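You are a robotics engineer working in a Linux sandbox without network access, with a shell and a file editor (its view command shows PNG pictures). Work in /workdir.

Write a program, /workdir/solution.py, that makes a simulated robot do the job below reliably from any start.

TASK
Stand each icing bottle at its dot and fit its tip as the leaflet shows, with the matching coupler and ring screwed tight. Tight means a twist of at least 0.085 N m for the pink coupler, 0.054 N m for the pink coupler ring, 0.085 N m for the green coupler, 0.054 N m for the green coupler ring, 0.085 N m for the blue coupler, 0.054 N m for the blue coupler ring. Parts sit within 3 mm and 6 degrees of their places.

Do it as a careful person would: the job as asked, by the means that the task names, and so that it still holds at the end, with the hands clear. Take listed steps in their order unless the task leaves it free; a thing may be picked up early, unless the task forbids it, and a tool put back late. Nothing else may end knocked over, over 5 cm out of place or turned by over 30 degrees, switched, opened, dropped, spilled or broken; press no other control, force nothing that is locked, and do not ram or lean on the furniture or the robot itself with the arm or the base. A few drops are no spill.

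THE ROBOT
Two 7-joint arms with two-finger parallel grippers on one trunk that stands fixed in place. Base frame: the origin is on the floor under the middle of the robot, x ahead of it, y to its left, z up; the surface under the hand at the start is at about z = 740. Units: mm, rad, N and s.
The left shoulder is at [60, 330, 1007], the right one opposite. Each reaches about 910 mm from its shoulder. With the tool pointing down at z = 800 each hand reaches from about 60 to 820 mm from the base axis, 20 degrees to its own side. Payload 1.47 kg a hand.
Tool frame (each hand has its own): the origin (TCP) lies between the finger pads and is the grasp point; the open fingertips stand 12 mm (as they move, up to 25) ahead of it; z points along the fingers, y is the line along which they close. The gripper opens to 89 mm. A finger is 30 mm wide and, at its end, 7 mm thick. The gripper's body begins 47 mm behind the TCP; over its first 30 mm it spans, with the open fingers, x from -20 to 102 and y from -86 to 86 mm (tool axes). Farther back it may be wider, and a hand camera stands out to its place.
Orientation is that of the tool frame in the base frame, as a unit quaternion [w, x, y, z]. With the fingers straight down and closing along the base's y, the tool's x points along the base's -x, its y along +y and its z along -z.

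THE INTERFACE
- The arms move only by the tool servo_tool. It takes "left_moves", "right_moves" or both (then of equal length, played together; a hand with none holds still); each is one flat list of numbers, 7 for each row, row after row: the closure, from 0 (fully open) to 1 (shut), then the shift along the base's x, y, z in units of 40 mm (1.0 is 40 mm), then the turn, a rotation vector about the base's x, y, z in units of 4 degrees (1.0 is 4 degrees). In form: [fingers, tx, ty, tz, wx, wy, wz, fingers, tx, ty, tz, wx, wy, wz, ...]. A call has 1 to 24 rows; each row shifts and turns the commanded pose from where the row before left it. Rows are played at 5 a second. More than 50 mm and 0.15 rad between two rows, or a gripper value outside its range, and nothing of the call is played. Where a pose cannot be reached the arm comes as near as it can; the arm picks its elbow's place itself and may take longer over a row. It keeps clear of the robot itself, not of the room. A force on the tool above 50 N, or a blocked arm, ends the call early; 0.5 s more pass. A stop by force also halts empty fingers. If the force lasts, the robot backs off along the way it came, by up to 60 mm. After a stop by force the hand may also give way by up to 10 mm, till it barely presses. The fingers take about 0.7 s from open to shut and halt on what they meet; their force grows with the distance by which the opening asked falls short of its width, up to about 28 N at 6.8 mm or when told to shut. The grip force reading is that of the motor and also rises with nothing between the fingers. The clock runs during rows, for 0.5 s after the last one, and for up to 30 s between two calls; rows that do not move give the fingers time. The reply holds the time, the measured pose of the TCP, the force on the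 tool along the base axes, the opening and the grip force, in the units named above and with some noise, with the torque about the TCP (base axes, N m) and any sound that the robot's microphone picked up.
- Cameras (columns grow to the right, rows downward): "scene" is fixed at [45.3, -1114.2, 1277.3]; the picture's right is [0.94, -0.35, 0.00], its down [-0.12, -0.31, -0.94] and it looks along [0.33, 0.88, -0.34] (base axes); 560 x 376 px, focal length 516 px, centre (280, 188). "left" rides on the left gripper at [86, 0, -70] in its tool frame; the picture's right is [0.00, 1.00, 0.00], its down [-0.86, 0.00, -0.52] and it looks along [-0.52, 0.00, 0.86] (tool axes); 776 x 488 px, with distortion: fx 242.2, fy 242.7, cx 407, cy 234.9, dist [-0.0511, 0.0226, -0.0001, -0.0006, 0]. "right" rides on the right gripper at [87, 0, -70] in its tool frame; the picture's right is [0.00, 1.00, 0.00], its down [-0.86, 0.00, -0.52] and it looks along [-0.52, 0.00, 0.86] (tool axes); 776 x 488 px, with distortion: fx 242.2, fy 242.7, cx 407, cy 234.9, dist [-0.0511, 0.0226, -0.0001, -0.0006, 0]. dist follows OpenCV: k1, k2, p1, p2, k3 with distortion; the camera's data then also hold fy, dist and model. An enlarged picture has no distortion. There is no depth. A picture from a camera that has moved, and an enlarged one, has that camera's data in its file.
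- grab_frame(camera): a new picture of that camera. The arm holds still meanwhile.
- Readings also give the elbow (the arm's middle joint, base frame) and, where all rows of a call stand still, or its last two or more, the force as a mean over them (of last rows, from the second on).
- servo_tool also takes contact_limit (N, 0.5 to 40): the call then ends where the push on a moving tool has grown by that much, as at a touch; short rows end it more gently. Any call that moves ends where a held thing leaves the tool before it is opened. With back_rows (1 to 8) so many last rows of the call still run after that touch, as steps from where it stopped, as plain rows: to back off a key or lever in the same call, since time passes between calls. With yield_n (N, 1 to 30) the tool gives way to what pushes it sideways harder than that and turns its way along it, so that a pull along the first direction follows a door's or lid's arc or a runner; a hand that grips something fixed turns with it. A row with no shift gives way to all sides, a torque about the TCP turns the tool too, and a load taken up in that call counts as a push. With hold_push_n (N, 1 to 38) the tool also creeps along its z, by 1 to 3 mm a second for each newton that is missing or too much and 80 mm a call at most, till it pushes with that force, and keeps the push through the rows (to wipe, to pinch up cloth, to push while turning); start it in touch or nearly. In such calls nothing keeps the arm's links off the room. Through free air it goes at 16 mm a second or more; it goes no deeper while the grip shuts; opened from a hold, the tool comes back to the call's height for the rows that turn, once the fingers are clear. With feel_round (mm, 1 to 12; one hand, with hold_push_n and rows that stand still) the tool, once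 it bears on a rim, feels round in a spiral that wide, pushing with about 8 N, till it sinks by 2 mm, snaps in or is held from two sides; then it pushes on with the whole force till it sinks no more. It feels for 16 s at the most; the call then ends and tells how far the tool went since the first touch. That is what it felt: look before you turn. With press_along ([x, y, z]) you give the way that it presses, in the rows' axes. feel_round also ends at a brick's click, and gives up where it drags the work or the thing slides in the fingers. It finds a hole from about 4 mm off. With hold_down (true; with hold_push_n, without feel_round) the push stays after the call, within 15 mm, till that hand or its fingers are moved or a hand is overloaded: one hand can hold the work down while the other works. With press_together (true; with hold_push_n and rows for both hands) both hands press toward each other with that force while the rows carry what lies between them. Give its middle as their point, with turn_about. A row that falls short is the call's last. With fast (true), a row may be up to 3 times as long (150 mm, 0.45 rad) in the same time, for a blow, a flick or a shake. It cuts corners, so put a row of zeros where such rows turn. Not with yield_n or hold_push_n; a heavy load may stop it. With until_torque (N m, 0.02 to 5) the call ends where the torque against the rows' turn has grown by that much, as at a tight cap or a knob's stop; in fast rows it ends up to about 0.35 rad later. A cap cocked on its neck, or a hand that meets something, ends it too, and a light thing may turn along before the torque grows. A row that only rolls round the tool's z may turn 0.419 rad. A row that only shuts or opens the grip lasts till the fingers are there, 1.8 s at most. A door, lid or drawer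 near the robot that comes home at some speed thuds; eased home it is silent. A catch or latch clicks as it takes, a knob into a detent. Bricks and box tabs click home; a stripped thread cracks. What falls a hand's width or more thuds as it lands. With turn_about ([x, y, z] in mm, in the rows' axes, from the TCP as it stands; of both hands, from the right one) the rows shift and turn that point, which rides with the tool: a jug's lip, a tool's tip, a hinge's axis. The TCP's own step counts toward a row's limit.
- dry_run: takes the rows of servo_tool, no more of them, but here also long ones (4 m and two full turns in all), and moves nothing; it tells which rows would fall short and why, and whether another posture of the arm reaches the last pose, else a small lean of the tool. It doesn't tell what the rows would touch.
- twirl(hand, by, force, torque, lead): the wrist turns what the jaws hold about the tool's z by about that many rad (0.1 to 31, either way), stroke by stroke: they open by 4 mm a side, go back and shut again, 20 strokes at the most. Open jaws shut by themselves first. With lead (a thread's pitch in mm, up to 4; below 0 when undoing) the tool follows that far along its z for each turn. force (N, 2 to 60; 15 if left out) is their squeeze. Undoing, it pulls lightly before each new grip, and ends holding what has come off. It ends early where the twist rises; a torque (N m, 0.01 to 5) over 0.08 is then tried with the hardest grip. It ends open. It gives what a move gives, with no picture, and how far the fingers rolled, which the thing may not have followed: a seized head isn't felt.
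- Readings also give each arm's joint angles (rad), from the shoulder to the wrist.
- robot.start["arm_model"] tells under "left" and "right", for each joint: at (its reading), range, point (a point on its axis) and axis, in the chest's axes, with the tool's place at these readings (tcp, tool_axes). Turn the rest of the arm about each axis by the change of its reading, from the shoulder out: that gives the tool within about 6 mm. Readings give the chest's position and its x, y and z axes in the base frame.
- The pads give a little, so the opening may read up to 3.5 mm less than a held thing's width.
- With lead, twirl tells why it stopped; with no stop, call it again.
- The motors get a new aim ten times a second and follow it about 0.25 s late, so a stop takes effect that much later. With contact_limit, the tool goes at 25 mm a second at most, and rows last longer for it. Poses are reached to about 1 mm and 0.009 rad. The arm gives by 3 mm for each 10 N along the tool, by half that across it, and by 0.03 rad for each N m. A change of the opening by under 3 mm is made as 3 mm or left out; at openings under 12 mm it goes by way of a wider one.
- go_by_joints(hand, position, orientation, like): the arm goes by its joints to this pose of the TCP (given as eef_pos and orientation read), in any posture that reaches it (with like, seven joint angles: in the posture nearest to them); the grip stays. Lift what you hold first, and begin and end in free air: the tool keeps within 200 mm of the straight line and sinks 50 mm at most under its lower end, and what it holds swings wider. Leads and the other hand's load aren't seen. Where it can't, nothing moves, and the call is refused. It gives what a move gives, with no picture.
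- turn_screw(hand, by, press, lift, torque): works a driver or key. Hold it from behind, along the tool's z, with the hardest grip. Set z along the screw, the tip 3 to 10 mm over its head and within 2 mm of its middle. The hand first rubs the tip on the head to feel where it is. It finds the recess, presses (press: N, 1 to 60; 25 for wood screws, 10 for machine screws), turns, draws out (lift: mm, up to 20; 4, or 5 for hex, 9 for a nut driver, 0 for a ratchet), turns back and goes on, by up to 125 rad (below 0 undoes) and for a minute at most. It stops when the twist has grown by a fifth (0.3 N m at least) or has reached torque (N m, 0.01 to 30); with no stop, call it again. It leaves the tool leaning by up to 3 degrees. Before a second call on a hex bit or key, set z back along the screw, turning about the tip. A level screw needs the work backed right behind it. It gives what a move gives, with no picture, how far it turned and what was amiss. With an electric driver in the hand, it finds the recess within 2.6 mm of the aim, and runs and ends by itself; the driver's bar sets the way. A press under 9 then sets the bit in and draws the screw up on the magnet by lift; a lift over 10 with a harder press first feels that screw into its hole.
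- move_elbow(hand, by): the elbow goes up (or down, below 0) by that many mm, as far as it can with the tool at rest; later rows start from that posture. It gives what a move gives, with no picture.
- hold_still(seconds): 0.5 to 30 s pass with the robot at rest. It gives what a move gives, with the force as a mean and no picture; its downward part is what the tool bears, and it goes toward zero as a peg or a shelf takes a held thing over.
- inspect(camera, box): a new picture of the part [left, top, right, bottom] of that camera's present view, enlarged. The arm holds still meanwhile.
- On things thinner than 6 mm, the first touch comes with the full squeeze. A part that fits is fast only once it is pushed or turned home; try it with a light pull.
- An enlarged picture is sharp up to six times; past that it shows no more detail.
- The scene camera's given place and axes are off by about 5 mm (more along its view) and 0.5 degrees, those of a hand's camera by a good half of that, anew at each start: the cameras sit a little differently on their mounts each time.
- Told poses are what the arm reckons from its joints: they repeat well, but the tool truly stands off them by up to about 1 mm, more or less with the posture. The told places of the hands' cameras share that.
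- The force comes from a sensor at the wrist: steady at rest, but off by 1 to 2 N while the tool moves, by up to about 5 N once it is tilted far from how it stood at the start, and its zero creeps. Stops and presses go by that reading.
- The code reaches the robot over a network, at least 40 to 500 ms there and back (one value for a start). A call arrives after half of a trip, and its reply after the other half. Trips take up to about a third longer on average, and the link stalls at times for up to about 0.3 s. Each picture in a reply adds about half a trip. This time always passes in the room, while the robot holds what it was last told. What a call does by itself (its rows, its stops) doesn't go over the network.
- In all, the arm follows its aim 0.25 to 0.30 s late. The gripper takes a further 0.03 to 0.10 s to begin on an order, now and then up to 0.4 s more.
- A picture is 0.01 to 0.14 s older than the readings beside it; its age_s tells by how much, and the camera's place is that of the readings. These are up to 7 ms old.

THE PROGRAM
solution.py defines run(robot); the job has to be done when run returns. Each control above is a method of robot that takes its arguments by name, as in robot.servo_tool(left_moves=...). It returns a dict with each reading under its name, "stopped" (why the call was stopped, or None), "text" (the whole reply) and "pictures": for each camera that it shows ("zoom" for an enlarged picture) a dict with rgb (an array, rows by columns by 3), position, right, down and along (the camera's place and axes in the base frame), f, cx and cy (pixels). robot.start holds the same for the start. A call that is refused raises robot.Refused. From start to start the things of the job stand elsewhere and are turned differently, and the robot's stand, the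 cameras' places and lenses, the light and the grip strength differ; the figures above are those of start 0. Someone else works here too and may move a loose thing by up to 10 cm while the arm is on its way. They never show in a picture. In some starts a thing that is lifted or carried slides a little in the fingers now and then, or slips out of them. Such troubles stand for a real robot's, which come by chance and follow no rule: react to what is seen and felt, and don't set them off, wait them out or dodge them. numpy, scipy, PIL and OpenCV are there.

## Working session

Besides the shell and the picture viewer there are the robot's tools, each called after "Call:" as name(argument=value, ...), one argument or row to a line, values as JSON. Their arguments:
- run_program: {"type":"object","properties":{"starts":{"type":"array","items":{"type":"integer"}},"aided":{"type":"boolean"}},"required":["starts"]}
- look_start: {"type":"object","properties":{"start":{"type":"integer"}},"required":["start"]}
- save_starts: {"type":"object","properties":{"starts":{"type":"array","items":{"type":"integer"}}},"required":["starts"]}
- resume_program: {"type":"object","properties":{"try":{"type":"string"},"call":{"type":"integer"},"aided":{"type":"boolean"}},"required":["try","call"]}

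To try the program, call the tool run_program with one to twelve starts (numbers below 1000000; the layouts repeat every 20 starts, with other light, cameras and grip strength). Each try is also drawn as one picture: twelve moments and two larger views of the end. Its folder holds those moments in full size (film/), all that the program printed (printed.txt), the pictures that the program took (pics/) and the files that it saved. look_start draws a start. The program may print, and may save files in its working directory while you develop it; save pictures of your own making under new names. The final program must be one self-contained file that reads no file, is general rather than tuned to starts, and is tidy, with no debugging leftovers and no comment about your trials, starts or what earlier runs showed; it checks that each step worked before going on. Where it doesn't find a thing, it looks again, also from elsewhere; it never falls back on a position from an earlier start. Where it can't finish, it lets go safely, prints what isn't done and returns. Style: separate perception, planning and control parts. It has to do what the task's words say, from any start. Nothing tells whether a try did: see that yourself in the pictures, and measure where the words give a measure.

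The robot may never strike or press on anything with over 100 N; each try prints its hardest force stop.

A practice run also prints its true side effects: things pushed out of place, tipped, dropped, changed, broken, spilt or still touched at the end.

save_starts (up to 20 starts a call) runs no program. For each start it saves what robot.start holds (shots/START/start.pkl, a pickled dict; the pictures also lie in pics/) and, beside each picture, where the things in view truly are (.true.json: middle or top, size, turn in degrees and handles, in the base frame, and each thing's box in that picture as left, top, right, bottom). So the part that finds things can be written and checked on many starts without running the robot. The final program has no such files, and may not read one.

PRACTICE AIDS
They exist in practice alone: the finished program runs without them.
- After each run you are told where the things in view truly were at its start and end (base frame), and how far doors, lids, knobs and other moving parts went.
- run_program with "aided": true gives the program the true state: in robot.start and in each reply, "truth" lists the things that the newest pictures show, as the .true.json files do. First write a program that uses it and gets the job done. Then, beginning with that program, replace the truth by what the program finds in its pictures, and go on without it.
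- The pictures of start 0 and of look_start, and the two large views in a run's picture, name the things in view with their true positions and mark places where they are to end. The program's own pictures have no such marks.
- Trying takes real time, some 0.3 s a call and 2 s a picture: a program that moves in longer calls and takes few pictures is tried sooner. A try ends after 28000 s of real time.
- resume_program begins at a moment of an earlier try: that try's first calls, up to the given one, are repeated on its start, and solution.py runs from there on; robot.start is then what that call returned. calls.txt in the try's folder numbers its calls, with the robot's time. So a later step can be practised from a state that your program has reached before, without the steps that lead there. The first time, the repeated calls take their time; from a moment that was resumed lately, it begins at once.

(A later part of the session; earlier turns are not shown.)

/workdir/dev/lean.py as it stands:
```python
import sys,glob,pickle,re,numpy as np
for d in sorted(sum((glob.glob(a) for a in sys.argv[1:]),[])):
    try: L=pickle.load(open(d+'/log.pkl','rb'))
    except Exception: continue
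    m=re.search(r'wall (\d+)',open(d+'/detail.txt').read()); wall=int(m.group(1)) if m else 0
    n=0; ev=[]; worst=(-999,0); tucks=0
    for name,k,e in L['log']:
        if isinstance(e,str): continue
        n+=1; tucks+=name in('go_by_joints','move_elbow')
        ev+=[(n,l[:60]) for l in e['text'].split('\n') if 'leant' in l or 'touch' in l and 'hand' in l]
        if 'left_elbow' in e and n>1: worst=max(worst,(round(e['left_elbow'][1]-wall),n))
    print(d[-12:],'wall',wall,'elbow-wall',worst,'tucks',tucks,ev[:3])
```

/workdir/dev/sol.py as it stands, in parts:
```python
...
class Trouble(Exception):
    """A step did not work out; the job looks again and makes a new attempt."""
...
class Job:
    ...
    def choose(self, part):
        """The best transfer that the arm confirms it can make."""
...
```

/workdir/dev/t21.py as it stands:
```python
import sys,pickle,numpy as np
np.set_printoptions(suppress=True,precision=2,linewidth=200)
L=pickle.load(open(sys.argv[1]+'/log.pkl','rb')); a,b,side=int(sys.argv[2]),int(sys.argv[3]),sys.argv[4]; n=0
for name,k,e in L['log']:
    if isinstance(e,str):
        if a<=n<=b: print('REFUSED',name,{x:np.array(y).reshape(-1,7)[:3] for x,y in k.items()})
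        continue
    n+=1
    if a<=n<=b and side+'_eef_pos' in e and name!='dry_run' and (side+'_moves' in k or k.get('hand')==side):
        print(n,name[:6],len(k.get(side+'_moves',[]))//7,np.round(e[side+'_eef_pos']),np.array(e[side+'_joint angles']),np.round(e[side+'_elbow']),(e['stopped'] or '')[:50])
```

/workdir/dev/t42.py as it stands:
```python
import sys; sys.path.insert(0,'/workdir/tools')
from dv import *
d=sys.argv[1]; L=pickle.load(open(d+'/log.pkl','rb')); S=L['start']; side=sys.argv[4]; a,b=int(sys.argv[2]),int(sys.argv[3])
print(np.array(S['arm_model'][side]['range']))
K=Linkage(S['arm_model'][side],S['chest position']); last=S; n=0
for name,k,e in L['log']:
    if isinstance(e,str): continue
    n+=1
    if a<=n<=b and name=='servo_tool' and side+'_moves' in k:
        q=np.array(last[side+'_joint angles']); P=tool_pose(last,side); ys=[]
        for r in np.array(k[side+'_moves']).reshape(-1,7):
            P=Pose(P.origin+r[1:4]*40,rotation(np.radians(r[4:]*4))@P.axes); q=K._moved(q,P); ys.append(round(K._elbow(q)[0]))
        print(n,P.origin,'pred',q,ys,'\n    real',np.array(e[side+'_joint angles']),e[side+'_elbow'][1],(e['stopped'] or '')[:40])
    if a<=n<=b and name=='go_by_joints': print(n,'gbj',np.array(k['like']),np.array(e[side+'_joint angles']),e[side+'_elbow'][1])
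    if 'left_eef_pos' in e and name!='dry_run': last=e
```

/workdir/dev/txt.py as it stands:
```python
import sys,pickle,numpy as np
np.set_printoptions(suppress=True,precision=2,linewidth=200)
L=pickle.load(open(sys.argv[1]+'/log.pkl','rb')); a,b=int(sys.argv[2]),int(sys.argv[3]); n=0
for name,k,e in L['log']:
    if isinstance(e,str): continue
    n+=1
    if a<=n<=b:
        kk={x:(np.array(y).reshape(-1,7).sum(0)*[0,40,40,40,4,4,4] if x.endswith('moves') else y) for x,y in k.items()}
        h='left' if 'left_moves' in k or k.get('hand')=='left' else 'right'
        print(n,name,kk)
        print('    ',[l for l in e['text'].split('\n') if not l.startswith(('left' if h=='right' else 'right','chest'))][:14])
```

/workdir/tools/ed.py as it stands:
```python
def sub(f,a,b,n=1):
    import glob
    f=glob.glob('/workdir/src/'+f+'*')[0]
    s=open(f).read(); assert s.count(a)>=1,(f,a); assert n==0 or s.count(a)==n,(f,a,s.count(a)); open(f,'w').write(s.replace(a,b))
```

Call:
run_program(
  starts=[615,617,622,623,640,641,644,645,646,647,649,650],
  aided=true,
)

```text
start 615: the program ran to its end; ended at 804 s after 352 calls; force stops 0; side effects: none; picture: runs/040_start615/film.png
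truly, at the start (base frame, mm): icing bottle stand middle [516.0, 70.0, 758.0], turned -90.0 degrees; pink icing bottle middle [596.0, 366.0, 787.0], turned 46.0 degrees; gold star tip middle [420.0, -351.0, 757.0], turned 5.0 degrees; green icing bottle middle [459.0, 502.0, 787.0], turned 121.0 degrees; copper leaf tip middle [457.0, -174.0, 757.0], turned -115.0 degrees; blue icing bottle middle [555.0, 245.0, 787.0], turned 156.0 degrees; steel round tip middle [535.0, -88.0, 757.0], turned 84.0 degrees; pink coupler middle [341.0, 171.0, 757.0], turned -135.0 degrees; pink coupler ring middle [307.0, -173.0, 746.0], turned 158.0 degrees; green coupler middle [366.0, 273.0, 757.0], turned -64.0 degrees; green coupler ring middle [522.0, -165.0, 746.0], turned -5.0 degrees; blue coupler middle [451.0, 376.0, 757.0], turned -66.0 degrees; blue coupler ring middle [359.0, -47.0, 746.0], turned 83.0 degrees; icing bottle leaflet middle [766.0, -16.0, 873.0], turned -81.0 degrees
truly, at the end (base frame, mm): icing bottle stand middle [515.0, 70.0, 758.0], turned -90.0 degrees; pink icing bottle middle [526.0, 155.0, 793.0], turned 89.0 degrees; gold star tip middle [526.0, 155.0, 870.0], turned 10.0 degrees; green icing bottle middle [526.0, 70.0, 793.0], turned 90.0 degrees; copper leaf tip middle [526.0, 70.0, 870.0], turned -96.0 degrees; blue icing bottle middle [524.0, -15.0, 793.0], turned 180.0 degrees; steel round tip middle [525.0, -16.0, 870.0], turned 75.0 degrees; pink coupler middle [526.0, 155.0, 846.0], turned -127.0 degrees; pink coupler ring middle [526.0, 155.0, 852.0], turned 157.0 degrees; green coupler middle [526.0, 70.0, 846.0], turned -68.0 degrees; green coupler ring middle [526.0, 70.0, 852.0], turned 32.0 degrees; blue coupler middle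 [524.0, -15.0, 846.0], turned -65.0 degrees; blue coupler ring middle [524.0, -15.0, 852.0], turned 76.0 degrees; icing bottle leaflet middle [766.0, -16.0, 873.0], turned -81.0 degrees
[352] All three bottles are fitted.
calls 352 time 804

start 617: the program ran to its end; ended at 1358 s after 676 calls; force stops 0; side effects: none; picture: runs/040_start617/film.png
truly, at the start (base frame, mm): icing bottle stand middle [497.0, -135.0, 758.0], turned -90.0 degrees; pink icing bottle middle [690.0, 70.0, 787.0], turned -116.0 degrees; gold star tip middle [545.0, -509.0, 757.0], turned -3.0 degrees; green icing bottle middle [543.0, 148.0, 787.0], turned 10.0 degrees; copper leaf tip middle [490.0, -332.0, 757.0], turned 25.0 degrees; blue icing bottle middle [452.0, 80.0, 787.0], turned -90.0 degrees; steel round tip middle [567.0, -400.0, 757.0], turned 113.0 degrees; pink coupler middle [335.0, -68.0, 757.0], turned 95.0 degrees; pink coupler ring middle [383.0, -263.0, 746.0], turned 14.0 degrees; green coupler middle [309.0, 139.0, 757.0], turned 117.0 degrees; green coupler ring middle [417.0, -412.0, 746.0], turned -24.0 degrees; blue coupler middle [300.0, 242.0, 757.0], turned 155.0 degrees; blue coupler ring middle [324.0, -235.0, 746.0], turned -115.0 degrees; icing bottle leaflet middle [721.0, -206.0, 873.0], turned -83.0 degrees
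truly, at the end (base frame, mm): icing bottle stand middle [497.0, -135.0, 758.0], turned -90.0 degrees; pink icing bottle middle [507.0, -50.0, 793.0], turned -2.0 degrees; gold star tip middle [507.0, -50.0, 870.0], turned -12.0 degrees; green icing bottle middle [507.0, -135.0, 793.0], turned -92.0 degrees; copper leaf tip middle [508.0, -136.0, 870.0], turned 33.0 degrees; blue icing bottle middle [507.0, -221.0, 793.0], turned -1.0 degrees; steel round tip middle [508.0, -221.0, 870.0], turned 123.0 degrees; pink coupler middle [507.0, -50.0, 846.0], turned 82.0 degrees; pink coupler ring middle [507.0, -50.0, 852.0], turned 17.0 degrees; green coupler middle [507.0, -135.0, 846.0], turned 122.0 degrees; green coupler ring middle [507.0, -135.0, 852.0], turned -19.0 degrees; blue coupler middle [507.0, -221.0, 846.0], turned 161.0 degrees; blue coupler ring middle [507.0, -221.0, 852.0], turned -121.0 degrees; icing bottle leaflet middle [721.0, -206.0, 873.0], turned -83.0 degrees
[39] pink bottle: stopped in row 7 (left hand): the held thing left the tool; the commanded pose is now the measured one
[88] pink bottle: the fingers did not close on it
[100] pink bottle: it is not where it was
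[150] pink bottle: it does not keep its place
[194] pink bottle: it does not keep its place
[257] pink bottle: it does not keep its place
[324] pink bottle: it does not keep its place
[676] All three bottles are fitted.
calls 676 time 1358

start 622: the program ran to its end; ended at 822 s after 342 calls; force stops 0; side effects: none; picture: runs/040_start622/film.png
truly, at the start (base frame, mm): icing bottle stand middle [658.0, -124.0, 758.0], turned 86.0 degrees; pink icing bottle middle [820.0, 121.0, 787.0], turned -137.0 degrees; gold star tip middle [604.0, -521.0, 757.0], turned 136.0 degrees; green icing bottle middle [783.0, 218.0, 787.0], turned 26.0 degrees; copper leaf tip middle [705.0, -338.0, 757.0], turned -114.0 degrees; blue icing bottle middle [704.0, 97.0, 787.0], turned 33.0 degrees; steel round tip middle [646.0, -465.0, 757.0], turned -16.0 degrees; pink coupler middle [533.0, -40.0, 757.0], turned -149.0 degrees; pink coupler ring middle [516.0, -268.0, 746.0], turned 119.0 degrees; green coupler middle [452.0, 80.0, 757.0], turned 84.0 degrees; green coupler ring middle [583.0, -426.0, 746.0], turned -105.0 degrees; blue coupler middle [618.0, 104.0, 757.0], turned 159.0 degrees; blue coupler ring middle [633.0, -310.0, 746.0], turned 174.0 degrees; icing bottle leaflet middle [859.0, -221.0, 873.0], turned -89.0 degrees
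truly, at the end (base frame, mm): icing bottle stand middle [658.0, -124.0, 758.0], turned 86.0 degrees; pink icing bottle middle [642.0, -208.0, 793.0], turned -96.0 degrees; gold star tip middle [642.0, -208.0, 870.0], turned 133.0 degrees; green icing bottle middle [648.0, -123.0, 793.0], turned -97.0 degrees; copper leaf tip middle [648.0, -124.0, 870.0], turned -126.0 degrees; blue icing bottle middle [655.0, -39.0, 793.0], turned -4.0 degrees; steel round tip middle [655.0, -39.0, 870.0], turned 9.0 degrees; pink coupler middle [642.0, -208.0, 846.0], turned -155.0 degrees; pink coupler ring middle [642.0, -208.0, 852.0], turned 133.0 degrees; green coupler middle [648.0, -123.0, 846.0], turned 85.0 degrees; green coupler ring middle [648.0, -123.0, 852.0], turned -101.0 degrees; blue coupler middle [655.0, -39.0, 846.0], turned 168.0 degrees; blue coupler ring middle [655.0, -39.0, 852.0], turned -176.0 degrees; icing bottle leaflet middle [859.0, -221.0, 873.0], turned -89.0 degrees
[342] All three bottles are fitted.
calls 342 time 822

start 623: the program ran to its end; ended at 927 s after 331 calls; force stops 0; side effects: none; picture: runs/040_start623/film.png
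truly, at the start (base frame, mm): icing bottle stand middle [537.0, -103.0, 758.0], turned -88.0 degrees; pink icing bottle middle [540.0, 89.0, 787.0], turned 150.0 degrees; gold star tip middle [697.0, -398.0, 757.0], turned 143.0 degrees; green icing bottle middle [618.0, 201.0, 787.0], turned -15.0 degrees; copper leaf tip middle [529.0, -348.0, 757.0], turned 31.0 degrees; blue icing bottle middle [666.0, -37.0, 787.0], turned 72.0 degrees; steel round tip middle [494.0, -285.0, 757.0], turned 157.0 degrees; pink coupler middle [414.0, 43.0, 757.0], turned 144.0 degrees; pink coupler ring middle [359.0, -385.0, 746.0], turned -130.0 degrees; green coupler middle [475.0, 159.0, 757.0], turned -42.0 degrees; green coupler ring middle [495.0, -416.0, 746.0], turned 112.0 degrees; blue coupler middle [415.0, 347.0, 757.0], turned -52.0 degrees; blue coupler ring middle [452.0, -171.0, 746.0], turned -1.0 degrees
truly, at the end (base frame, mm): icing bottle stand middle [537.0, -103.0, 758.0], turned -88.0 degrees; pink icing bottle middle [544.0, -18.0, 793.0], turned 90.0 degrees; gold star tip middle [544.0, -18.0, 870.0], turned 149.0 degrees; green icing bottle middle [547.0, -103.0, 793.0], turned -89.0 degrees; copper leaf tip middle [547.0, -103.0, 870.0], turned 37.0 degrees; blue icing bottle middle [550.0, -187.0, 793.0], turned 90.0 degrees; steel round tip middle [550.0, -187.0, 870.0], turned 168.0 degrees; pink coupler middle [544.0, -18.0, 846.0], turned 143.0 degrees; pink coupler ring middle [544.0, -18.0, 852.0], turned -134.0 degrees; green coupler middle [547.0, -103.0, 846.0], turned -8.0 degrees; green coupler ring middle [547.0, -103.0, 852.0], turned 117.0 degrees; blue coupler middle [550.0, -187.0, 846.0], turned -58.0 degrees; blue coupler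 ring middle [550.0, -187.0, 852.0], turned 8.0 degrees; icing bottle leaflet middle [825.0, 43.0, 873.0], turned -86.0 degrees
[331] All three bottles are fitted.
calls 331 time 927

start 640: the program ran to its end; ended at 804 s after 327 calls; force stops 0; side effects: none; picture: runs/040_start640/film.png
truly, at the start (base frame, mm): icing bottle stand middle [465.0, 36.0, 758.0], turned -171.0 degrees; pink icing bottle middle [444.0, 271.0, 787.0], turned 48.0 degrees; gold star tip middle [539.0, -212.0, 757.0], turned 66.0 degrees; green icing bottle middle [502.0, 526.0, 787.0], turned 127.0 degrees; copper leaf tip middle [574.0, -85.0, 757.0], turned 49.0 degrees; blue icing bottle middle [583.0, 300.0, 787.0], turned 54.0 degrees; steel round tip middle [665.0, -212.0, 757.0], turned -40.0 degrees; pink coupler middle [471.0, 351.0, 757.0], turned -120.0 degrees; pink coupler ring middle [504.0, -145.0, 746.0], turned -36.0 degrees; green coupler middle [400.0, 350.0, 757.0], turned 53.0 degrees; green coupler ring middle [481.0, -365.0, 746.0], turned -165.0 degrees; blue coupler middle [307.0, 414.0, 757.0], turned 109.0 degrees; blue coupler ring middle [394.0, -121.0, 746.0], turned -103.0 degrees; icing bottle leaflet middle [768.0, 108.0, 873.0], turned -89.0 degrees
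truly, at the end (base frame, mm): icing bottle stand middle [465.0, 36.0, 758.0], turned -171.0 degrees; pink icing bottle middle [550.0, 38.0, 793.0], turned 8.0 degrees; gold star tip middle [550.0, 39.0, 870.0], turned 73.0 degrees; green icing bottle middle [466.0, 25.0, 793.0], turned 97.0 degrees; copper leaf tip middle [467.0, 25.0, 870.0], turned 35.0 degrees; blue icing bottle middle [382.0, 12.0, 793.0], turned 97.0 degrees; steel round tip middle [383.0, 12.0, 870.0], turned -34.0 degrees; pink coupler middle [550.0, 38.0, 846.0], turned -125.0 degrees; pink coupler ring middle [550.0, 38.0, 852.0], turned -38.0 degrees; green coupler middle [466.0, 25.0, 846.0], turned 56.0 degrees; green coupler ring middle [466.0, 25.0, 852.0], turned -166.0 degrees; blue coupler middle [382.0, 12.0, 846.0], turned 148.0 degrees; blue coupler ring middle [382.0, 12.0, 852.0], turned -105.0 degrees; icing bottle leaflet middle [768.0, 108.0, 873.0], turned -89.0 degrees
[327] All three bottles are fitted.
calls 327 time 804

start 641: the program ran to its end; ended at 977 s after 354 calls; force stops 0; side effects: none; picture: runs/040_start641/film.png
truly, at the start (base frame, mm): icing bottle stand middle [470.0, -122.0, 758.0], turned -9.0 degrees; pink icing bottle middle [423.0, 32.0, 787.0], turned -74.0 degrees; gold star tip middle [588.0, -405.0, 757.0], turned -41.0 degrees; green icing bottle middle [536.0, 312.0, 787.0], turned -3.0 degrees; copper leaf tip middle [497.0, -296.0, 757.0], turned -55.0 degrees; blue icing bottle middle [559.0, 50.0, 787.0], turned -115.0 degrees; steel round tip middle [444.0, -229.0, 757.0], turned 73.0 degrees; pink coupler middle [309.0, 100.0, 757.0], turned 111.0 degrees; pink coupler ring middle [445.0,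 -421.0, 746.0], turned -121.0 degrees; green coupler middle [501.0, 164.0, 757.0], turned -52.0 degrees; green coupler ring middle [300.0, -487.0, 746.0], turned -92.0 degrees; blue coupler middle [321.0, 271.0, 757.0], turned -85.0 degrees; blue coupler ring middle [313.0, -252.0, 746.0], turned 138.0 degrees; icing bottle leaflet middle [761.0, -41.0, 873.0], turned -80.0 degrees
truly, at the end (base frame, mm): icing bottle stand middle [470.0, -122.0, 758.0], turned -9.0 degrees; pink icing bottle middle [388.0, -99.0, 793.0], turned -100.0 degrees; gold star tip middle [389.0, -99.0, 870.0], turned -41.0 degrees; green icing bottle middle [472.0, -112.0, 793.0], turned -10.0 degrees; copper leaf tip middle [472.0, -112.0, 870.0], turned -49.0 degrees; blue icing bottle middle [556.0, -125.0, 793.0], turned -99.0 degrees; steel round tip middle [556.0, -125.0, 870.0], turned 95.0 degrees; pink coupler middle [388.0, -99.0, 846.0], turned 115.0 degrees; pink coupler ring middle [388.0, -99.0, 852.0], turned -118.0 degrees; green coupler middle [472.0, -112.0, 846.0], turned -60.0 degrees; green coupler ring middle [472.0, -112.0, 852.0], turned -92.0 degrees; blue coupler middle [556.0, -125.0, 846.0], turned -85.0 degrees; blue coupler ring middle [556.0, -125.0, 852.0], turned 144.0 degrees; icing bottle leaflet middle [761.0, -41.0, 873.0], turned -80.0 degrees
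[354] All three bottles are fitted.
calls 354 time 977

start 644: the program ran to its end; ended at 771 s after 328 calls; force stops 0; side effects: none; picture: runs/040_start644/film.png
truly, at the start (base frame, mm): icing bottle stand middle [534.0, 84.0, 758.0], turned 101.0 degrees; pink icing bottle middle [741.0, 317.0, 787.0], turned -90.0 degrees; gold star tip middle [525.0, -238.0, 757.0], turned 111.0 degrees; green icing bottle middle [496.0, 502.0, 787.0], turned -18.0 degrees; copper leaf tip middle [674.0, -45.0, 757.0], turned -167.0 degrees; blue icing bottle middle [619.0, 276.0, 787.0], turned -26.0 degrees; steel round tip middle [574.0, -175.0, 757.0], turned 48.0 degrees; pink coupler middle [419.0, 209.0, 757.0], turned 21.0 degrees; pink coupler ring middle [451.0, -191.0, 746.0], turned 121.0 degrees; green coupler middle [497.0, 288.0, 757.0], turned -156.0 degrees; green coupler ring middle [451.0, -289.0, 746.0], turned 144.0 degrees; blue coupler middle [417.0, 388.0, 757.0], turned -171.0 degrees; blue coupler ring middle [506.0, -138.0, 746.0], turned -18.0 degrees; icing bottle leaflet middle [841.0, -45.0, 873.0], turned -78.0 degrees
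truly, at the end (base frame, mm): icing bottle stand middle [534.0, 84.0, 758.0], turned 101.0 degrees; pink icing bottle middle [540.0, -2.0, 793.0], turned -171.0 degrees; gold star tip middle [540.0, -2.0, 870.0], turned 110.0 degrees; green icing bottle middle [524.0, 82.0, 793.0], turned -80.0 degrees; copper leaf tip middle [524.0, 82.0, 870.0], turned -166.0 degrees; blue icing bottle middle [507.0, 165.0, 793.0], turned -81.0 degrees; steel round tip middle [508.0, 165.0, 870.0], turned 49.0 degrees; pink coupler middle [540.0, -2.0, 846.0], turned 18.0 degrees; pink coupler ring middle [540.0, -2.0, 852.0], turned 118.0 degrees; green coupler middle [524.0, 82.0, 846.0], turned -150.0 degrees; green coupler ring middle [524.0, 82.0, 852.0], turned 148.0 degrees; blue coupler middle [507.0, 165.0, 846.0], turned -172.0 degrees; blue coupler ring middle [507.0, 165.0, 852.0], turned 7.0 degrees; icing bottle leaflet middle [841.0, -45.0, 873.0], turned -78.0 degrees
[328] All three bottles are fitted.
calls 328 time 771

start 645: the program ran to its end; ended at 814 s after 340 calls; force stops 0; side effects: none; picture: runs/040_start645/film.png
truly, at the start (base frame, mm): icing bottle stand middle [564.0, -32.0, 758.0], turned -117.0 degrees; pink icing bottle middle [733.0, 303.0, 787.0], turned -35.0 degrees; gold star tip middle [659.0, -271.0, 757.0], turned -114.0 degrees; green icing bottle middle [776.0, 383.0, 787.0], turned -121.0 degrees; copper leaf tip middle [712.0, -270.0, 757.0], turned -157.0 degrees; blue icing bottle middle [671.0, 163.0, 787.0], turned 49.0 degrees; steel round tip middle [653.0, -208.0, 757.0], turned -19.0 degrees; pink coupler middle [526.0, 180.0, 757.0], turned -12.0 degrees; pink coupler ring middle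 [504.0, -355.0, 746.0], turned 140.0 degrees; green coupler middle [597.0, 209.0, 757.0], turned 17.0 degrees; green coupler ring middle [497.0, -487.0, 746.0], turned 6.0 degrees; blue coupler middle [485.0, 394.0, 757.0], turned -45.0 degrees; blue coupler ring middle [486.0, -245.0, 746.0], turned 3.0 degrees; icing bottle leaflet middle [878.0, -137.0, 873.0], turned -98.0 degrees
truly, at the end (base frame, mm): icing bottle stand middle [564.0, -33.0, 758.0], turned -117.0 degrees; pink icing bottle middle [612.0, 38.0, 793.0], turned -29.0 degrees; gold star tip middle [612.0, 38.0, 870.0], turned -117.0 degrees; green icing bottle middle [572.0, -38.0, 793.0], turned 153.0 degrees; copper leaf tip middle [572.0, -38.0, 870.0], turned -79.0 degrees; blue icing bottle middle [533.0, -112.0, 793.0], turned -29.0 degrees; steel round tip middle [533.0, -112.0, 870.0], turned -23.0 degrees; pink coupler middle [612.0, 38.0, 846.0], turned -9.0 degrees; pink coupler ring middle [612.0, 38.0, 852.0], turned 146.0 degrees; green coupler middle [572.0, -38.0, 846.0], turned 10.0 degrees; green coupler ring middle [572.0, -38.0, 852.0], turned -19.0 degrees; blue coupler middle [533.0, -112.0, 846.0], turned -54.0 degrees; blue coupler ring middle [533.0, -112.0, 852.0], turned -1.0 degrees; icing bottle leaflet middle [878.0, -137.0, 873.0], turned -98.0 degrees
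[340] All three bottles are fitted.
calls 340 time 814

start 646: the program ran to its end; ended at 813 s after 341 calls; force stops 0; side effects: none; picture: runs/040_start646/film.png
truly, at the start (base frame, mm): icing bottle stand middle [486.0, -131.0, 758.0], turned 0.0 degrees; pink icing bottle middle [673.0, 179.0, 787.0], turned -118.0 degrees; gold star tip middle [501.0, -335.0, 757.0], turned 22.0 degrees; green icing bottle middle [542.0, 275.0, 787.0], turned -3.0 degrees; copper leaf tip middle [608.0, -255.0, 757.0], turned 93.0 degrees; blue icing bottle middle [539.0, 80.0, 787.0], turned -37.0 degrees; steel round tip middle [560.0, -312.0, 757.0], turned -75.0 degrees; pink coupler middle [444.0, 60.0, 757.0], turned -130.0 degrees; pink coupler ring middle [425.0, -378.0, 746.0], turned 177.0 degrees; green coupler middle [318.0, 190.0, 757.0], turned -25.0 degrees; green coupler ring middle [350.0, -466.0, 746.0], turned -117.0 degrees; blue coupler middle [432.0, 334.0, 757.0], turned -40.0 degrees; blue coupler ring middle [438.0, -224.0, 746.0], turned 80.0 degrees; icing bottle leaflet middle [777.0, -155.0, 873.0], turned -89.0 degrees
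truly, at the end (base frame, mm): icing bottle stand middle [486.0, -131.0, 758.0], turned 0.0 degrees; pink icing bottle middle [401.0, -120.0, 793.0], turned 179.0 degrees; gold star tip middle [401.0, -121.0, 870.0], turned 20.0 degrees; green icing bottle middle [486.0, -121.0, 793.0], turned -1.0 degrees; copper leaf tip middle [486.0, -121.0, 870.0], turned 81.0 degrees; blue icing bottle middle [571.0, -121.0, 793.0], turned -90.0 degrees; steel round tip middle [571.0, -121.0, 870.0], turned -86.0 degrees; pink coupler middle [401.0, -120.0, 846.0], turned -131.0 degrees; pink coupler ring middle [401.0, -120.0, 852.0], turned 170.0 degrees; green coupler middle [486.0, -121.0, 846.0], turned -14.0 degrees; green coupler ring middle [486.0, -121.0, 852.0], turned -110.0 degrees; blue coupler middle [571.0, -121.0, 846.0], turned -52.0 degrees; blue coupler ring middle [571.0, -121.0, 852.0], turned 116.0 degrees; icing bottle leaflet middle [777.0, -155.0, 873.0], turned -89.0 degrees
[128] green coupler: the fingers did not close on it
[341] All three bottles are fitted.
calls 341 time 813

start 647: the program ran to its end; ended at 792 s after 326 calls; force stops 0; side effects: none; picture: runs/040_start647/film.png
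truly, at the start (base frame, mm): icing bottle stand middle [492.0, -28.0, 758.0], turned -125.0 degrees; pink icing bottle middle [563.0, 287.0, 787.0], turned 175.0 degrees; gold star tip middle [631.0, -317.0, 757.0], turned -168.0 degrees; green icing bottle middle [627.0, 359.0, 787.0], turned -55.0 degrees; copper leaf tip middle [530.0, -211.0, 757.0], turned -105.0 degrees; blue icing bottle middle [500.0, 187.0, 787.0], turned -120.0 degrees; steel round tip middle [630.0, -212.0, 757.0], turned 66.0 degrees; pink coupler middle [414.0, 169.0, 757.0], turned -180.0 degrees; pink coupler ring middle [484.0, -271.0, 746.0], turned -30.0 degrees; green coupler middle [416.0, 235.0, 757.0], turned 69.0 degrees; green coupler ring middle [537.0, -355.0, 746.0], turned -164.0 degrees; blue coupler middle [452.0, 325.0, 757.0], turned 175.0 degrees; blue coupler ring middle [423.0, -279.0, 746.0], turned 54.0 degrees; icing bottle leaflet middle [774.0, -30.0, 873.0], turned -91.0 degrees
truly, at the end (base frame, mm): icing bottle stand middle [492.0, -28.0, 758.0], turned -125.0 degrees; pink icing bottle middle [548.0, 36.0, 793.0], turned 143.0 degrees; gold star tip middle [548.0, 36.0, 870.0], turned -147.0 degrees; green icing bottle middle [500.0, -34.0, 793.0], turned -37.0 degrees; copper leaf tip middle [500.0, -34.0, 870.0], turned -105.0 degrees; blue icing bottle middle [451.0, -104.0, 793.0], turned -126.0 degrees; steel round tip middle [451.0, -104.0, 870.0], turned 81.0 degrees; pink coupler middle [548.0, 36.0, 846.0], turned 172.0 degrees; pink coupler ring middle [548.0, 36.0, 852.0], turned -31.0 degrees; green coupler middle [500.0, -34.0, 846.0], turned 72.0 degrees; green coupler ring middle [500.0, -34.0, 852.0], turned -173.0 degrees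; blue coupler middle [451.0, -104.0, 846.0], turned 171.0 degrees; blue coupler ring middle [451.0, -104.0, 852.0], turned 45.0 degrees; icing bottle leaflet middle [774.0, -30.0, 873.0], turned -91.0 degrees
[326] All three bottles are fitted.
calls 326 time 792

start 649: the program ran to its end; ended at 969 s after 329 calls; force stops 0; side effects: none; picture: runs/040_start649/film.png
truly, at the start (base frame, mm): icing bottle stand middle [446.0, -134.0, 758.0], turned -120.0 degrees; pink icing bottle middle [571.0, 184.0, 787.0], turned 33.0 degrees; gold star tip middle [573.0, -455.0, 757.0], turned -131.0 degrees; green icing bottle middle [441.0, 251.0, 787.0], turned 130.0 degrees; copper leaf tip middle [534.0, -380.0, 757.0], turned 62.0 degrees; blue icing bottle middle [500.0, 60.0, 787.0], turned 134.0 degrees; steel round tip middle [503.0, -322.0, 757.0], turned -116.0 degrees; pink coupler middle [302.0, -50.0, 757.0], turned -80.0 degrees; pink coupler ring middle [342.0, -379.0, 746.0], turned -46.0 degrees; green coupler middle [430.0, 71.0, 757.0], turned -172.0 degrees; green coupler ring middle [468.0, -466.0, 746.0], turned 16.0 degrees; blue coupler middle [341.0, 173.0, 757.0], turned 113.0 degrees; blue coupler ring middle [379.0, -318.0, 746.0], turned -81.0 degrees; icing bottle leaflet middle [787.0, -148.0, 873.0], turned -97.0 degrees
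truly, at the end (base frame, mm): icing bottle stand middle [446.0, -134.0, 758.0], turned -120.0 degrees; pink icing bottle middle [497.0, -65.0, 793.0], turned -32.0 degrees; gold star tip middle [497.0, -65.0, 870.0], turned -133.0 degrees; green icing bottle middle [455.0, -139.0, 793.0], turned 148.0 degrees; copper leaf tip middle [455.0, -139.0, 870.0], turned 107.0 degrees; blue icing bottle middle [413.0, -212.0, 793.0], turned 150.0 degrees; steel round tip middle [413.0, -212.0, 870.0], turned -113.0 degrees; pink coupler middle [497.0, -65.0, 846.0], turned -86.0 degrees; pink coupler ring middle [497.0, -65.0, 852.0], turned -38.0 degrees; green coupler middle [455.0, -139.0, 846.0], turned 179.0 degrees; green coupler ring middle [455.0, -139.0, 852.0], turned 28.0 degrees; blue coupler middle [413.0, -212.0, 846.0], turned -169.0 degrees; blue coupler ring middle [413.0, -212.0, 852.0], turned -78.0 degrees; icing bottle leaflet middle [787.0, -148.0, 873.0], turned -97.0 degrees
[329] All three bottles are fitted.
calls 329 time 968

start 650: the program ran to its end; ended at 792 s after 335 calls; force stops 0; side effects: none; picture: runs/040_start650/film.png
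truly, at the start (base frame, mm): icing bottle stand middle [434.0, -72.0, 758.0], turned -91.0 degrees; pink icing bottle middle [468.0, 314.0, 787.0], turned -94.0 degrees; gold star tip middle [489.0, -336.0, 757.0], turned 68.0 degrees; green icing bottle middle [541.0, 302.0, 787.0], turned -171.0 degrees; copper leaf tip middle [377.0, -266.0, 757.0], turned -120.0 degrees; blue icing bottle middle [513.0, 161.0, 787.0], turned 29.0 degrees; steel round tip middle [566.0, -219.0, 757.0], turned -1.0 degrees; pink coupler middle [305.0, 147.0, 757.0], turned 123.0 degrees; pink coupler ring middle [301.0, -251.0, 746.0], turned 32.0 degrees; green coupler middle [401.0, 135.0, 757.0], turned -55.0 degrees; green coupler ring middle [333.0, -420.0, 746.0], turned 50.0 degrees; blue coupler middle [317.0, 358.0, 757.0], turned 159.0 degrees; blue coupler ring middle [262.0, -101.0, 746.0], turned -172.0 degrees; icing bottle leaflet middle [732.0, -66.0, 873.0], turned -82.0 degrees
truly, at the end (base frame, mm): icing bottle stand middle [434.0, -72.0, 758.0], turned -91.0 degrees; pink icing bottle middle [445.0, 12.0, 793.0], turned -90.0 degrees; gold star tip middle [445.0, 13.0, 870.0], turned 85.0 degrees; green icing bottle middle [443.0, -72.0, 793.0], turned 87.0 degrees; copper leaf tip middle [443.0, -72.0, 870.0], turned -99.0 degrees; blue icing bottle middle [442.0, -157.0, 793.0], turned -2.0 degrees; steel round tip middle [442.0, -157.0, 870.0], turned -5.0 degrees; pink coupler middle [445.0, 12.0, 846.0], turned 136.0 degrees; pink coupler ring middle [445.0, 12.0, 852.0], turned 27.0 degrees; green coupler middle [443.0, -72.0, 846.0], turned -43.0 degrees; green coupler ring middle [443.0, -72.0, 852.0], turned 55.0 degrees; blue coupler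 middle [442.0, -157.0, 846.0], turned 160.0 degrees; blue coupler ring middle [442.0, -157.0, 852.0], turned 177.0 degrees; icing bottle leaflet middle [732.0, -66.0, 873.0], turned -82.0 degrees
[335] All three bottles are fitted.
calls 335 time 792
```

```bash
cd /workdir; python dev/lean.py 'runs/040_*'; grep -c MISSING runs/040_*/detail.txt | grep -v ":0"; grep -E "choose|PRINT|search|DRY|UNWIND" runs/040_start617/detail.txt | awk -F'[[ ]' '$2<400' | sed -E "s/cpu.*//; s/ +/ /g" | cut -c1-190
```

```text
040_start615 wall 680 elbow-wall (-320, 62) tucks 1 []
040_start617 wall 480 elbow-wall (-121, 306) tucks 77 []
040_start622 wall 480 elbow-wall (-147, 20) tucks 12 []
040_start623 wall 530 elbow-wall (-174, 15) tucks 3 []
040_start640 wall 680 elbow-wall (-224, 15) tucks 4 []
040_start641 wall 530 elbow-wall (-160, 156) tucks 3 []
040_start644 wall 680 elbow-wall (-186, 60) tucks 3 []
040_start645 wall 580 elbow-wall (-155, 70) tucks 6 []
040_start646 wall 530 elbow-wall (-187, 16) tucks 2 []
040_start647 wall 580 elbow-wall (-177, 15) tucks 3 []
040_start649 wall 480 elbow-wall (-143, 15) tucks 1 []
040_start650 wall 580 elbow-wall (-181, 15) tucks 3 []
[27 41s] choose pink bottle left [690.7 70.9 808.4] h64 t0 o62 true=True -> [507.3 -50.1 814.4] h-0 t0 home=True c13.5 
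[31 58s] choose pink bottle left [690.1 70.2 808.4] h64 t0 o62 true=True -> [507.3 -50.1 814.4] h-0 t0 home=True c13.1 
[39 71s] PRINT pink bottle: stopped in row 7 (left hand): the held thing left the tool; the commanded pose is now the measured one
[53 102s] search pink bottle [729.1 111.3 762. ] lean 90 truth [[729.0, 110.0, 762.0], 90] 
[54 102s] choose pink bottle left [728.2 109. 778.8] h69 t15 o62 true=True -> [349.4 37.6 778.8] h75 t15 home=False c20.3 
[58 106s] choose pink bottle left [728.4 108.3 778.8] h69 t15 o62 true=True -> [349.4 37.6 778.8] h75 t15 home=False c21.0 
[75 143s] search pink bottle [349.5 39.7 762. ] lean 90 truth [[350.0, 39.0, 762.0], 90] 
[76 143s] choose pink bottle left [351.2 46. 778.8] h75 t-15 o62 true=True -> [345.3 23.7 797.5] h75 t68 home=False c29.4 
[81 152s] choose pink bottle left [351.3 46. 778.8] h75 t-15 o62 true=True -> [345.4 23.7 797.5] h75 t68 home=False c28.2 
[88 163s] PRINT pink bottle: the fingers did not close on it
[97 183s] choose pink bottle left [351.3 46. 778.8] h75 t-15 o62 true=True -> [345.4 23.7 797.5] h75 t68 home=False c33.7 
[100 187s] PRINT pink bottle: it is not where it was
[108 204s] search pink bottle [386.1 123.1 762. ] lean 90 truth [[386.0, 123.0, 762.0], 90] 
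[110 211s] choose pink bottle left [388.8 133.5 777.1] h76 t-30 o62 true=True -> [342.4 32.4 777.1] h-135 t-30 home=False c23.0 
[114 215s] choose pink bottle left [387.9 133.5 777.1] h75 t-30 o62 true=True -> [342.4 32.4 777.1] h-135 t-30 home=False c21.5 
[132 256s] search pink bottle [348.9 38.7 762. ] lean 90 truth [[349.0, 38.0, 762.0], 90] 
[133 256s] choose pink bottle left [336.9 26.6 770.7] h45 t60 o62 true=True -> [353.9 44. 807. ] h45 t-23 home=False c30.9 
[138 266s] choose pink bottle left [347.4 36.9 779.4] h45 t0 o62 true=True -> [448.6 228.6 779.4] h46 t0 home=False c12.4 
[142 271s] choose pink bottle left [337.1 26.6 770.7] h45 t60 o62 true=True -> [354.1 44. 807. ] h45 t-23 home=False c29.6 
[146 275s] choose pink bottle left [347.6 36.8 779.4] h45 t0 o62 true=True -> [448.6 228.6 779.4] h46 t0 home=False c12.4 
[150 280s] choose pink bottle left [337.2 26.7 770.7] h45 t60 o62 true=True -> [354.2 44. 807. ] h45 t-23 home=False c29.6 
[150 280s] PRINT pink bottle: it does not keep its place
[155 296s] choose pink bottle left [337.2 26.7 770.7] h45 t60 o62 true=True -> [354.2 44. 807. ] h45 t-23 home=False c30.9 
[163 305s] choose pink bottle left [347.6 36.8 779.4] h45 t0 o62 true=True -> [448.6 228.6 779.4] h46 t0 home=False c12.4 
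[169 312s] choose pink bottle left [337.1 26.8 770.7] h45 t60 o62 true=True -> [352.8 42.8 808.9] h45 t-16 home=False c33.3 
[184 335s] UNWIND left [-2.3 0.2 2.8 2. -0.1 1.3 0.1] -> [ 0.2 -0.2 0.3 2. 0.1 1.3 -0. ]
[188 339s] choose pink bottle left [347.6 36.9 779.4] h45 t0 o62 true=True -> [448.6 228.6 779.4] h46 t0 home=False c12.4 
[194 347s] choose pink bottle left [337.1 27.1 770.7] h45 t60 o62 true=True -> [354.1 44.5 807. ] h45 t-23 home=False c29.5 
[194 347s] PRINT pink bottle: it does not keep its place
[209 370s] UNWIND left [-2.4 0.2 2.9 2. -0.1 1.3 0. ] -> [ 0.2 -0.2 0.3 2. 0. 1.3 -0. ]
[214 384s] choose pink bottle left [337.1 27.1 770.7] h45 t60 o62 true=True -> [354.1 44.5 807. ] h45 t-23 home=False c30.8 
[222 392s] choose pink bottle left [347.6 36.7 779.4] h45 t0 o62 true=True -> [448.6 228.6 779.4] h46 t0 home=False c12.4 
[228 400s] choose pink bottle left [337.1 26.9 770.7] h45 t60 o62 true=True -> [354.1 44.3 807. ] h45 t-23 home=False c29.5 
[247 427s] UNWIND left [-2.4 0.2 2.9 2. -0. 1.3 0. ] -> [ 0.2 -0.2 0.2 2. 0.1 1.3 -0.1]
[251 431s] choose pink bottle left [347.7 36.9 779.4] h45 t0 o62 true=True -> [448.6 228.6 779.4] h46 t0 home=False c12.4 
[257 439s] choose pink bottle left [336.9 27.1 770.7] h45 t60 o62 true=True -> [353.9 44.4 807. ] h45 t-23 home=False c29.5 
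[257 439s] PRINT pink bottle: it does not keep its place
[276 466s] UNWIND left [-2.4 0.2 2.9 2. -0. 1.3 0. ] -> [ 0.2 -0.2 0.2 2. 0.1 1.3 -0. ]
[281 480s] choose pink bottle left [336.9 27.1 770.7] h45 t60 o62 true=True -> [353.9 44.4 807. ] h45 t-23 home=False c30.8 
[289 489s] choose pink bottle left [347.6 36.7 779.4] h45 t0 o62 true=True -> [448.6 228.6 779.4] h46 t0 home=False c12.4 
[295 496s] choose pink bottle left [337. 27. 770.7] h45 t60 o62 true=True -> [354. 44.3 807. ] h45 t-23 home=False c29.5 
[314 524s] UNWIND left [-2.3 0.2 2.8 2. -0.1 1.3 0.1] -> [ 0.2 -0.2 0.2 2. 0.1 1.3 -0. ]
[318 528s] choose pink bottle left [347.5 36.7 779.4] h45 t0 o62 true=True -> [448.6 228.6 779.4] h46 t0 home=False c12.4 
[324 536s] choose pink bottle left [337.3 26.9 770.7] h45 t60 o62 true=True -> [354.3 44.3 807. ] h45 t-23 home=False c29.6 
[324 536s] PRINT pink bottle: it does not keep its place
[343 563s] UNWIND left [-2.4 0.2 2.9 2. -0. 1.3 0. ] -> [ 0.2 -0.2 0.3 2. 0. 1.3 -0. ]
[348 576s] choose pink bottle left [337.3 26.9 770.7] h45 t60 o62 true=True -> [354.3 44.3 807. ] h45 t-23 home=False c30.9 
[356 585s] choose pink bottle left [337.2 26.4 770.7] h45 t60 o62 true=True -> [352.9 42.4 808.9] h45 t-16 home=False c33.4 
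[372 620s] search pink bottle [360.6 49.8 787. ] lean 0 truth [[360.0, 49.0, 787.0], 0] 
[373 620s] choose pink bottle left [360.6 49.8 808.4] h45 t0 o62 true=True -> [507.3 -50.1 814.4] h-0 t0 home=True c10.8 
[377 625s] choose pink bottle left [360.3 49.2 808.4] h45 t0 o62 true=True -> [507.3 -50.1 814.4] h-0 t0 home=True c10.5 
[394 651s] choose green bottle left [543.5 148.7 808.4] h10 t0 o62 true=True -> [ 507. -134.5 814.4] h-90 t0 home=True c11.3 
[399 655s] choose green bottle left [542.6 149.1 808.4] h10 t0 o62 true=True -> [ 507. -134.5 814.4] h-90 t0 home=True c11.2 
```

```bash
cd /workdir; python - <<'E'
import sys; sys.path.insert(0,'/workdir/tools')
from ed import sub
sub('60','''        """Hover over the part until a close look bears out the plan for taking it."""
        plan = self.choose(part)
        for _ in range(4):''','''        """Hover over the part and see from close by that the plan for taking it holds; returns that plan."""
        plan = self.choose(part)
        for looks in range(3):''')
sub('60','''            if part.askew:
                return plan
            self.scene.review''','''            if part.askew or looks == 2:   # two plans that are about as good must not take turns for ever
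                break
            self.scene.review''')
sub('60','''                return plan
        raise Trouble("it does not keep its place")
''','''                break
        return plan
''')
E
python dev/t21.py runs/040_start617 78 92 left | cut -c1-150; python dev/txt.py runs/040_start617 87 89 | cut -c1-420; grep -E "^\[(12[0-9]|13[0-9]|14[0-5]) " runs/040_start646/detail.txt | cut -c1-190;  python dev/txt.py runs/040_start646 127 129 | cut -c1-420
```

```text
78 servo_ 5 [351.  45. 865.] [ 0.52 -0.11  0.16  2.51  0.42  0.67  1.67] [  74.  312. 1304.] 
82 servo_ 6 [351.  45. 816.] [0.53 0.02 0.18 2.54 0.49 0.52 1.6 ] [ 105.  293. 1299.] 
83 servo_ 8 [351.  45. 782.] [0.53 0.13 0.19 2.54 0.56 0.41 1.53] [ 131.  277. 1291.] 
84 servo_ 3 [351.  45. 778.] [0.53 0.14 0.19 2.54 0.56 0.41 1.52] [ 133.  275. 1290.] 
85 servo_ 3 [351.  45. 778.] [0.53 0.14 0.19 2.54 0.56 0.41 1.52] [ 133.  275. 1290.] 
86 servo_ 3 [352.  46. 779.] [0.53 0.14 0.19 2.55 0.56 0.41 1.52] [ 133.  275. 1290.] 
87 servo_ 3 [351.  46. 779.] [0.53 0.13 0.19 2.55 0.56 0.41 1.52] [ 133.  276. 1291.] 
88 servo_ 1 [351.  46. 779.] [0.53 0.13 0.19 2.55 0.56 0.41 1.52] [ 133.  276. 1291.] 
89 servo_ 1 [351.  46. 779.] [0.53 0.13 0.19 2.55 0.56 0.41 1.52] [ 133.  276. 1291.] 
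90 servo_ 4 [351.  47. 824.] [ 0.53 -0.    0.17  2.54  0.48  0.54  1.61] [  99.  297. 1300.] 
91 servo_ 4 [351.  46. 879.] [ 0.51 -0.14  0.17  2.5   0.41  0.72  1.68] [  64.  318. 1304.] 
92 go_by_ 0 [351.  46. 879.] [ 0.1  -0.16  0.57  2.49  0.5   0.74  1.62] [  53.  302. 1303.] 
87 servo_tool {'left_moves': array([ 0.  , -0.36,  0.16,  0.01, -0.  , -0.  ,  0.  ])}
     ['time: 161.4', 'left_eef_pos: [351.1, 46.4, 778.7]', 'left_orientation: [0.078, 0.786, 0.604, -0.106]', 'left_wrist_force: [0.0, 0.1, 0.2]', 'left_mean force: [-0.07, 0.11, 0.14]', 'left_torque: [-0.01, -0.01, 0.0]', 'left_width: 62.1', 'left_finger_force: 0.1', 'left_joint angles: [0.531, 0.134, 0.194, 2.55, 0.564, 0.405, 1.517]', 'left_elbow: [132.8, 275.9, 1290.9]', "left joints allow a turn about the tool's
88 servo_tool {'left_moves': array([ 0.,  0.,  0.,  0., -0., -0.,  0.])}
     ['time: 162.6', 'left_eef_pos: [351.1, 46.4, 778.7]', 'left_orientation: [0.078, 0.786, 0.604, -0.106]', 'left_wrist_force: [0.0, 0.2, 0.1]', 'left_mean force: [-0.06, 0.09, 0.12]', 'left_torque: [-0.03, -0.01, -0.01]', 'left_width: 0.0', 'left_finger_force: 21.7', 'left_joint angles: [0.531, 0.134, 0.194, 2.55, 0.564, 0.405, 1.517]', 'left_elbow: [132.8, 275.9, 1290.9]', "left joints allow a turn about the tool
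89 servo_tool {'left_moves': array([ 0.,  0.,  0.,  0., -0., -0.,  0.])}
     ['time: 163.9', 'left_eef_pos: [351.1, 46.4, 778.7]', 'left_orientation: [0.078, 0.786, 0.604, -0.106]', 'left_wrist_force: [0.0, 0.1, 0.0]', 'left_mean force: [-0.03, 0.11, 0.09]', 'left_torque: [-0.01, 0.0, -0.01]', 'left_width: 55.9', 'left_finger_force: 0.0', 'left_joint angles: [0.531, 0.134, 0.194, 2.55, 0.564, 0.405, 1.517]', 'left_elbow: [132.8, 275.9, 1290.9]', "left joints allow a turn about the tool's
[120 243s] choose green coupler right [318.5 190.5 767.2] h49 t0 o54 true=True -> [ 486.1 -120.2  863.2] h41 t0 home=True c11.9 cpu 0.3
[123 247s] match_near green coupler pic 33 e0.64 p0.89 s0.86 moved [-0.3 -0.4 -0. ] [0. 0. 0.] err [ 0.4 -0.3 -0.5] tilt 0
[124 247s] choose green coupler right [318.  190.6 767.2] h49 t0 o54 true=True -> [ 486.1 -120.2  863.2] h41 t0 home=True c11.8 cpu 0.3
[128 255s] PRINT green coupler: the fingers did not close on it
[133 263s] match_seated pink coupler pic 35 e0.62 p1.00 s0.87 moved [-0.4  0.2 -0.5] [-0.  0.  0.] err [-0.4 -0.3 -0. ] tilt 0
[134 263s] match_seated green bottle pic 36 e0.70 p0.97 s0.80 moved [-0.2 -0.8  0.7] [-0.  0.  0.] err [0.1 0.2 0.7] tilt 0
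[135 263s] match_seated blue bottle pic 37 e0.74 p1.00 s0.77 moved [-0.2 -0.8  0.3] [ 0.  -0.  -0.4] err [-0.6  0.2  0.3] tilt 0
[135 263s] check_stand pink coupler green bottle blue bottle cpu 0.5
[136 263s] choose green coupler right [318.  190.6 767.2] h-71 t0 o54 true=True -> [ 486.1 -120.2  863.2] h-49 t0 home=True c13.0 cpu 0.3
[139 267s] match_near green coupler pic 39 e0.63 p0.95 s0.87 moved [ 0.4  0.2 -0. ] [0. 0. 0.] err [ 0.3  0.5 -0.5] tilt 0
[140 267s] choose green coupler right [380.6 183.6 767.2] h-62 t0 o54 true=True -> [ 486.1 -120.2  863.2] h-49 t0 home=True c12.9 cpu 0.4
[143 270s] match_near green coupler pic 41 e0.65 p0.96 s0.86 moved [ 0.1 -0.6  0. ] [0. 0. 0.] err [ 0.3  0.  -0.5] tilt 0
[144 270s] choose green coupler right [381.1 183.7 767.2] h-62 t0 o54 true=True -> [ 486.1 -120.2  863.2] h-49 t0 home=True c12.8 cpu 0.4
127 servo_tool {'right_moves': array([ 0.,  0.,  0., -3.,  0., -0.,  0.])}
     ['time: 253.4', 'right_eef_pos: [318.2, 190.5, 767.0]', 'right_orientation: [0.002, 0.91, 0.414, -0.001]', 'right_wrist_force: [-0.2, -0.3, -0.1]', 'right_mean force: [-0.05, -0.03, -0.06]', 'right_torque: [0.05, -0.02, 0.01]', 'right_width: 53.5', 'right_finger_force: 0.0', 'right_joint angles: [0.791, 0.672, 0.368, 1.749, -0.325, 0.784, 0.466]', 'right_elbow: [202.0, -160.1, 1205.9]', "right joints allow a tur
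128 servo_tool {'right_moves': array([ 0.,  0.,  0.,  0.,  0., -0.,  0.])}
     ['time: 255.1', 'right_eef_pos: [318.2, 190.5, 767.0]', 'right_orientation: [0.002, 0.91, 0.414, -0.001]', 'right_wrist_force: [-0.1, 0.0, -0.1]', 'right_mean force: [-0.07, -0.09, -0.08]', 'right_torque: [0.0, 0.0, 0.0]', 'right_width: 0.0', 'right_finger_force: 16.6', 'right_joint angles: [0.791, 0.672, 0.368, 1.749, -0.325, 0.784, 0.466]', 'right_elbow: [202.0, -160.1, 1205.9]', "right joints allow a turn abo
129 servo_tool {'right_moves': array([ 0.,  0.,  0.,  0.,  0., -0.,  0.])}
     ['time: 256.3', 'right_eef_pos: [318.2, 190.5, 767.0]', 'right_orientation: [0.002, 0.91, 0.414, -0.001]', 'right_wrist_force: [-0.2, -0.2, 0.0]', 'right_mean force: [-0.07, -0.07, -0.06]', 'right_torque: [0.02, -0.03, 0.01]', 'right_width: 48.1', 'right_finger_force: 0.2', 'right_joint angles: [0.791, 0.672, 0.368, 1.749, -0.325, 0.784, 0.466]', 'right_elbow: [202.0, -160.1, 1205.9]', "right joints allow a turn
```

```bash
cd /workdir; python dev/t42.py runs/040_start617 296 314 left | tail -n +8 | cut -c1-200
```

```text
296 [347.8   37.4  874.34] pred [-1.51  0.1   2.31  2.4  -0.1   0.8   1.67] [321, 321, 321] 
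    real [-1.51  0.1   2.31  2.4  -0.11  0.81  1.67] 322.0 
297 gbj [-2.56  0.07  3.36  2.4   0.02  0.8   1.57] [-1.97  0.07  2.77  2.4  -0.04  0.8   1.62] 312.1
298 gbj [-2.29  0.07  3.08  2.4  -0.01  0.8   1.59] [-1.97  0.07  2.77  2.4  -0.04  0.8   1.62] 312.1
299 [362.23  52.46 902.5 ] pred [-1.98  0.12  2.73  2.36 -0.07  0.89  1.37] [320, 328, 328, 328] 
    real [-1.85  0.13  2.61  2.36 -0.09  0.9   1.39] 331.1 
300 gbj [-2.07  0.12  2.82  2.36 -0.05  0.89  1.36] [-1.85  0.13  2.61  2.36 -0.09  0.9   1.39] 331.1
301 [376.36  67.21 930.  ] pred [-1.86  0.18  2.57  2.31 -0.12  0.98  1.15] [339, 346, 346, 346] 
    real [-1.84  0.18  2.55  2.32 -0.12  0.98  1.15] 348.1 
302 gbj [-2.37  0.15  3.06  2.32 -0.01  0.97  1.06] [-2.19  0.16  2.89  2.32 -0.04  0.98  1.09] 334.0
303 [390.49  81.97 957.5 ] pred [-2.2   0.18  2.86  2.26 -0.06  1.06  0.84] [338, 342, 342, 342] 
    real [-2.08  0.19  2.74  2.26 -0.09  1.06  0.86] 346.9 
304 gbj [-2.5   0.18  3.15  2.26  0.    1.06  0.79] [-2.21  0.18  2.87  2.26 -0.06  1.06  0.84] 341.0
305 gbj [-2.42  0.18  3.07  2.26 -0.02  1.06  0.8 ] [-2.21  0.18  2.87  2.26 -0.06  1.06  0.84] 341.9
306 [404.89  96.71 985.07] pred [-2.21  0.2   2.82  2.19 -0.07  1.14  0.58] [344, 347, 347, 347] 
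    real [-1.99  0.22  2.62  2.19 -0.12  1.14  0.63] 359.0 
307 gbj [-2.53  0.19  3.12  2.2  -0.    1.13  0.53] [-2.27  0.2   2.89  2.2  -0.05  1.14  0.58] 344.0
308 [ 418.88  111.53 1012.53] pred [-2.27  0.2   2.84  2.11 -0.06  1.22  0.31] [346, 347, 347, 347] 
    real [-2.24  0.21  2.82  2.12 -0.07  1.22  0.32] 348.9 
309 gbj [-2.57  0.19  3.12  2.12 -0.    1.22  0.26] [-2.32  0.2   2.88  2.12 -0.05  1.22  0.3 ] 346.1
310 [ 432.87  126.34 1040.  ] pred [-2.31  0.19  2.84  2.03 -0.06  1.3   0.05] [346, 345, 345, 345] 
    real [-2.29  0.19  2.82  2.02 -0.06  1.3   0.06] 347.2 
311 gbj [-2.5   0.18  3.02  2.03 -0.02  1.3   0.02] [-2.29  0.19  2.82  2.02 -0.06  1.3   0.06] 346.1
312 [ 432.87  126.34 1040.  ] pred [-2.29  0.19  2.82  2.03 -0.06  1.3   0.05] [347, 347, 347] 
    real [-2.29  0.19  2.82  2.02 -0.06  1.3   0.06] 346.1 
314 gbj [-0.    0.    0.    2.02 -0.    1.3   0.  ] [ 0.23 -0.18  0.25  2.02  0.05  1.31 -0.04] 317.9
```

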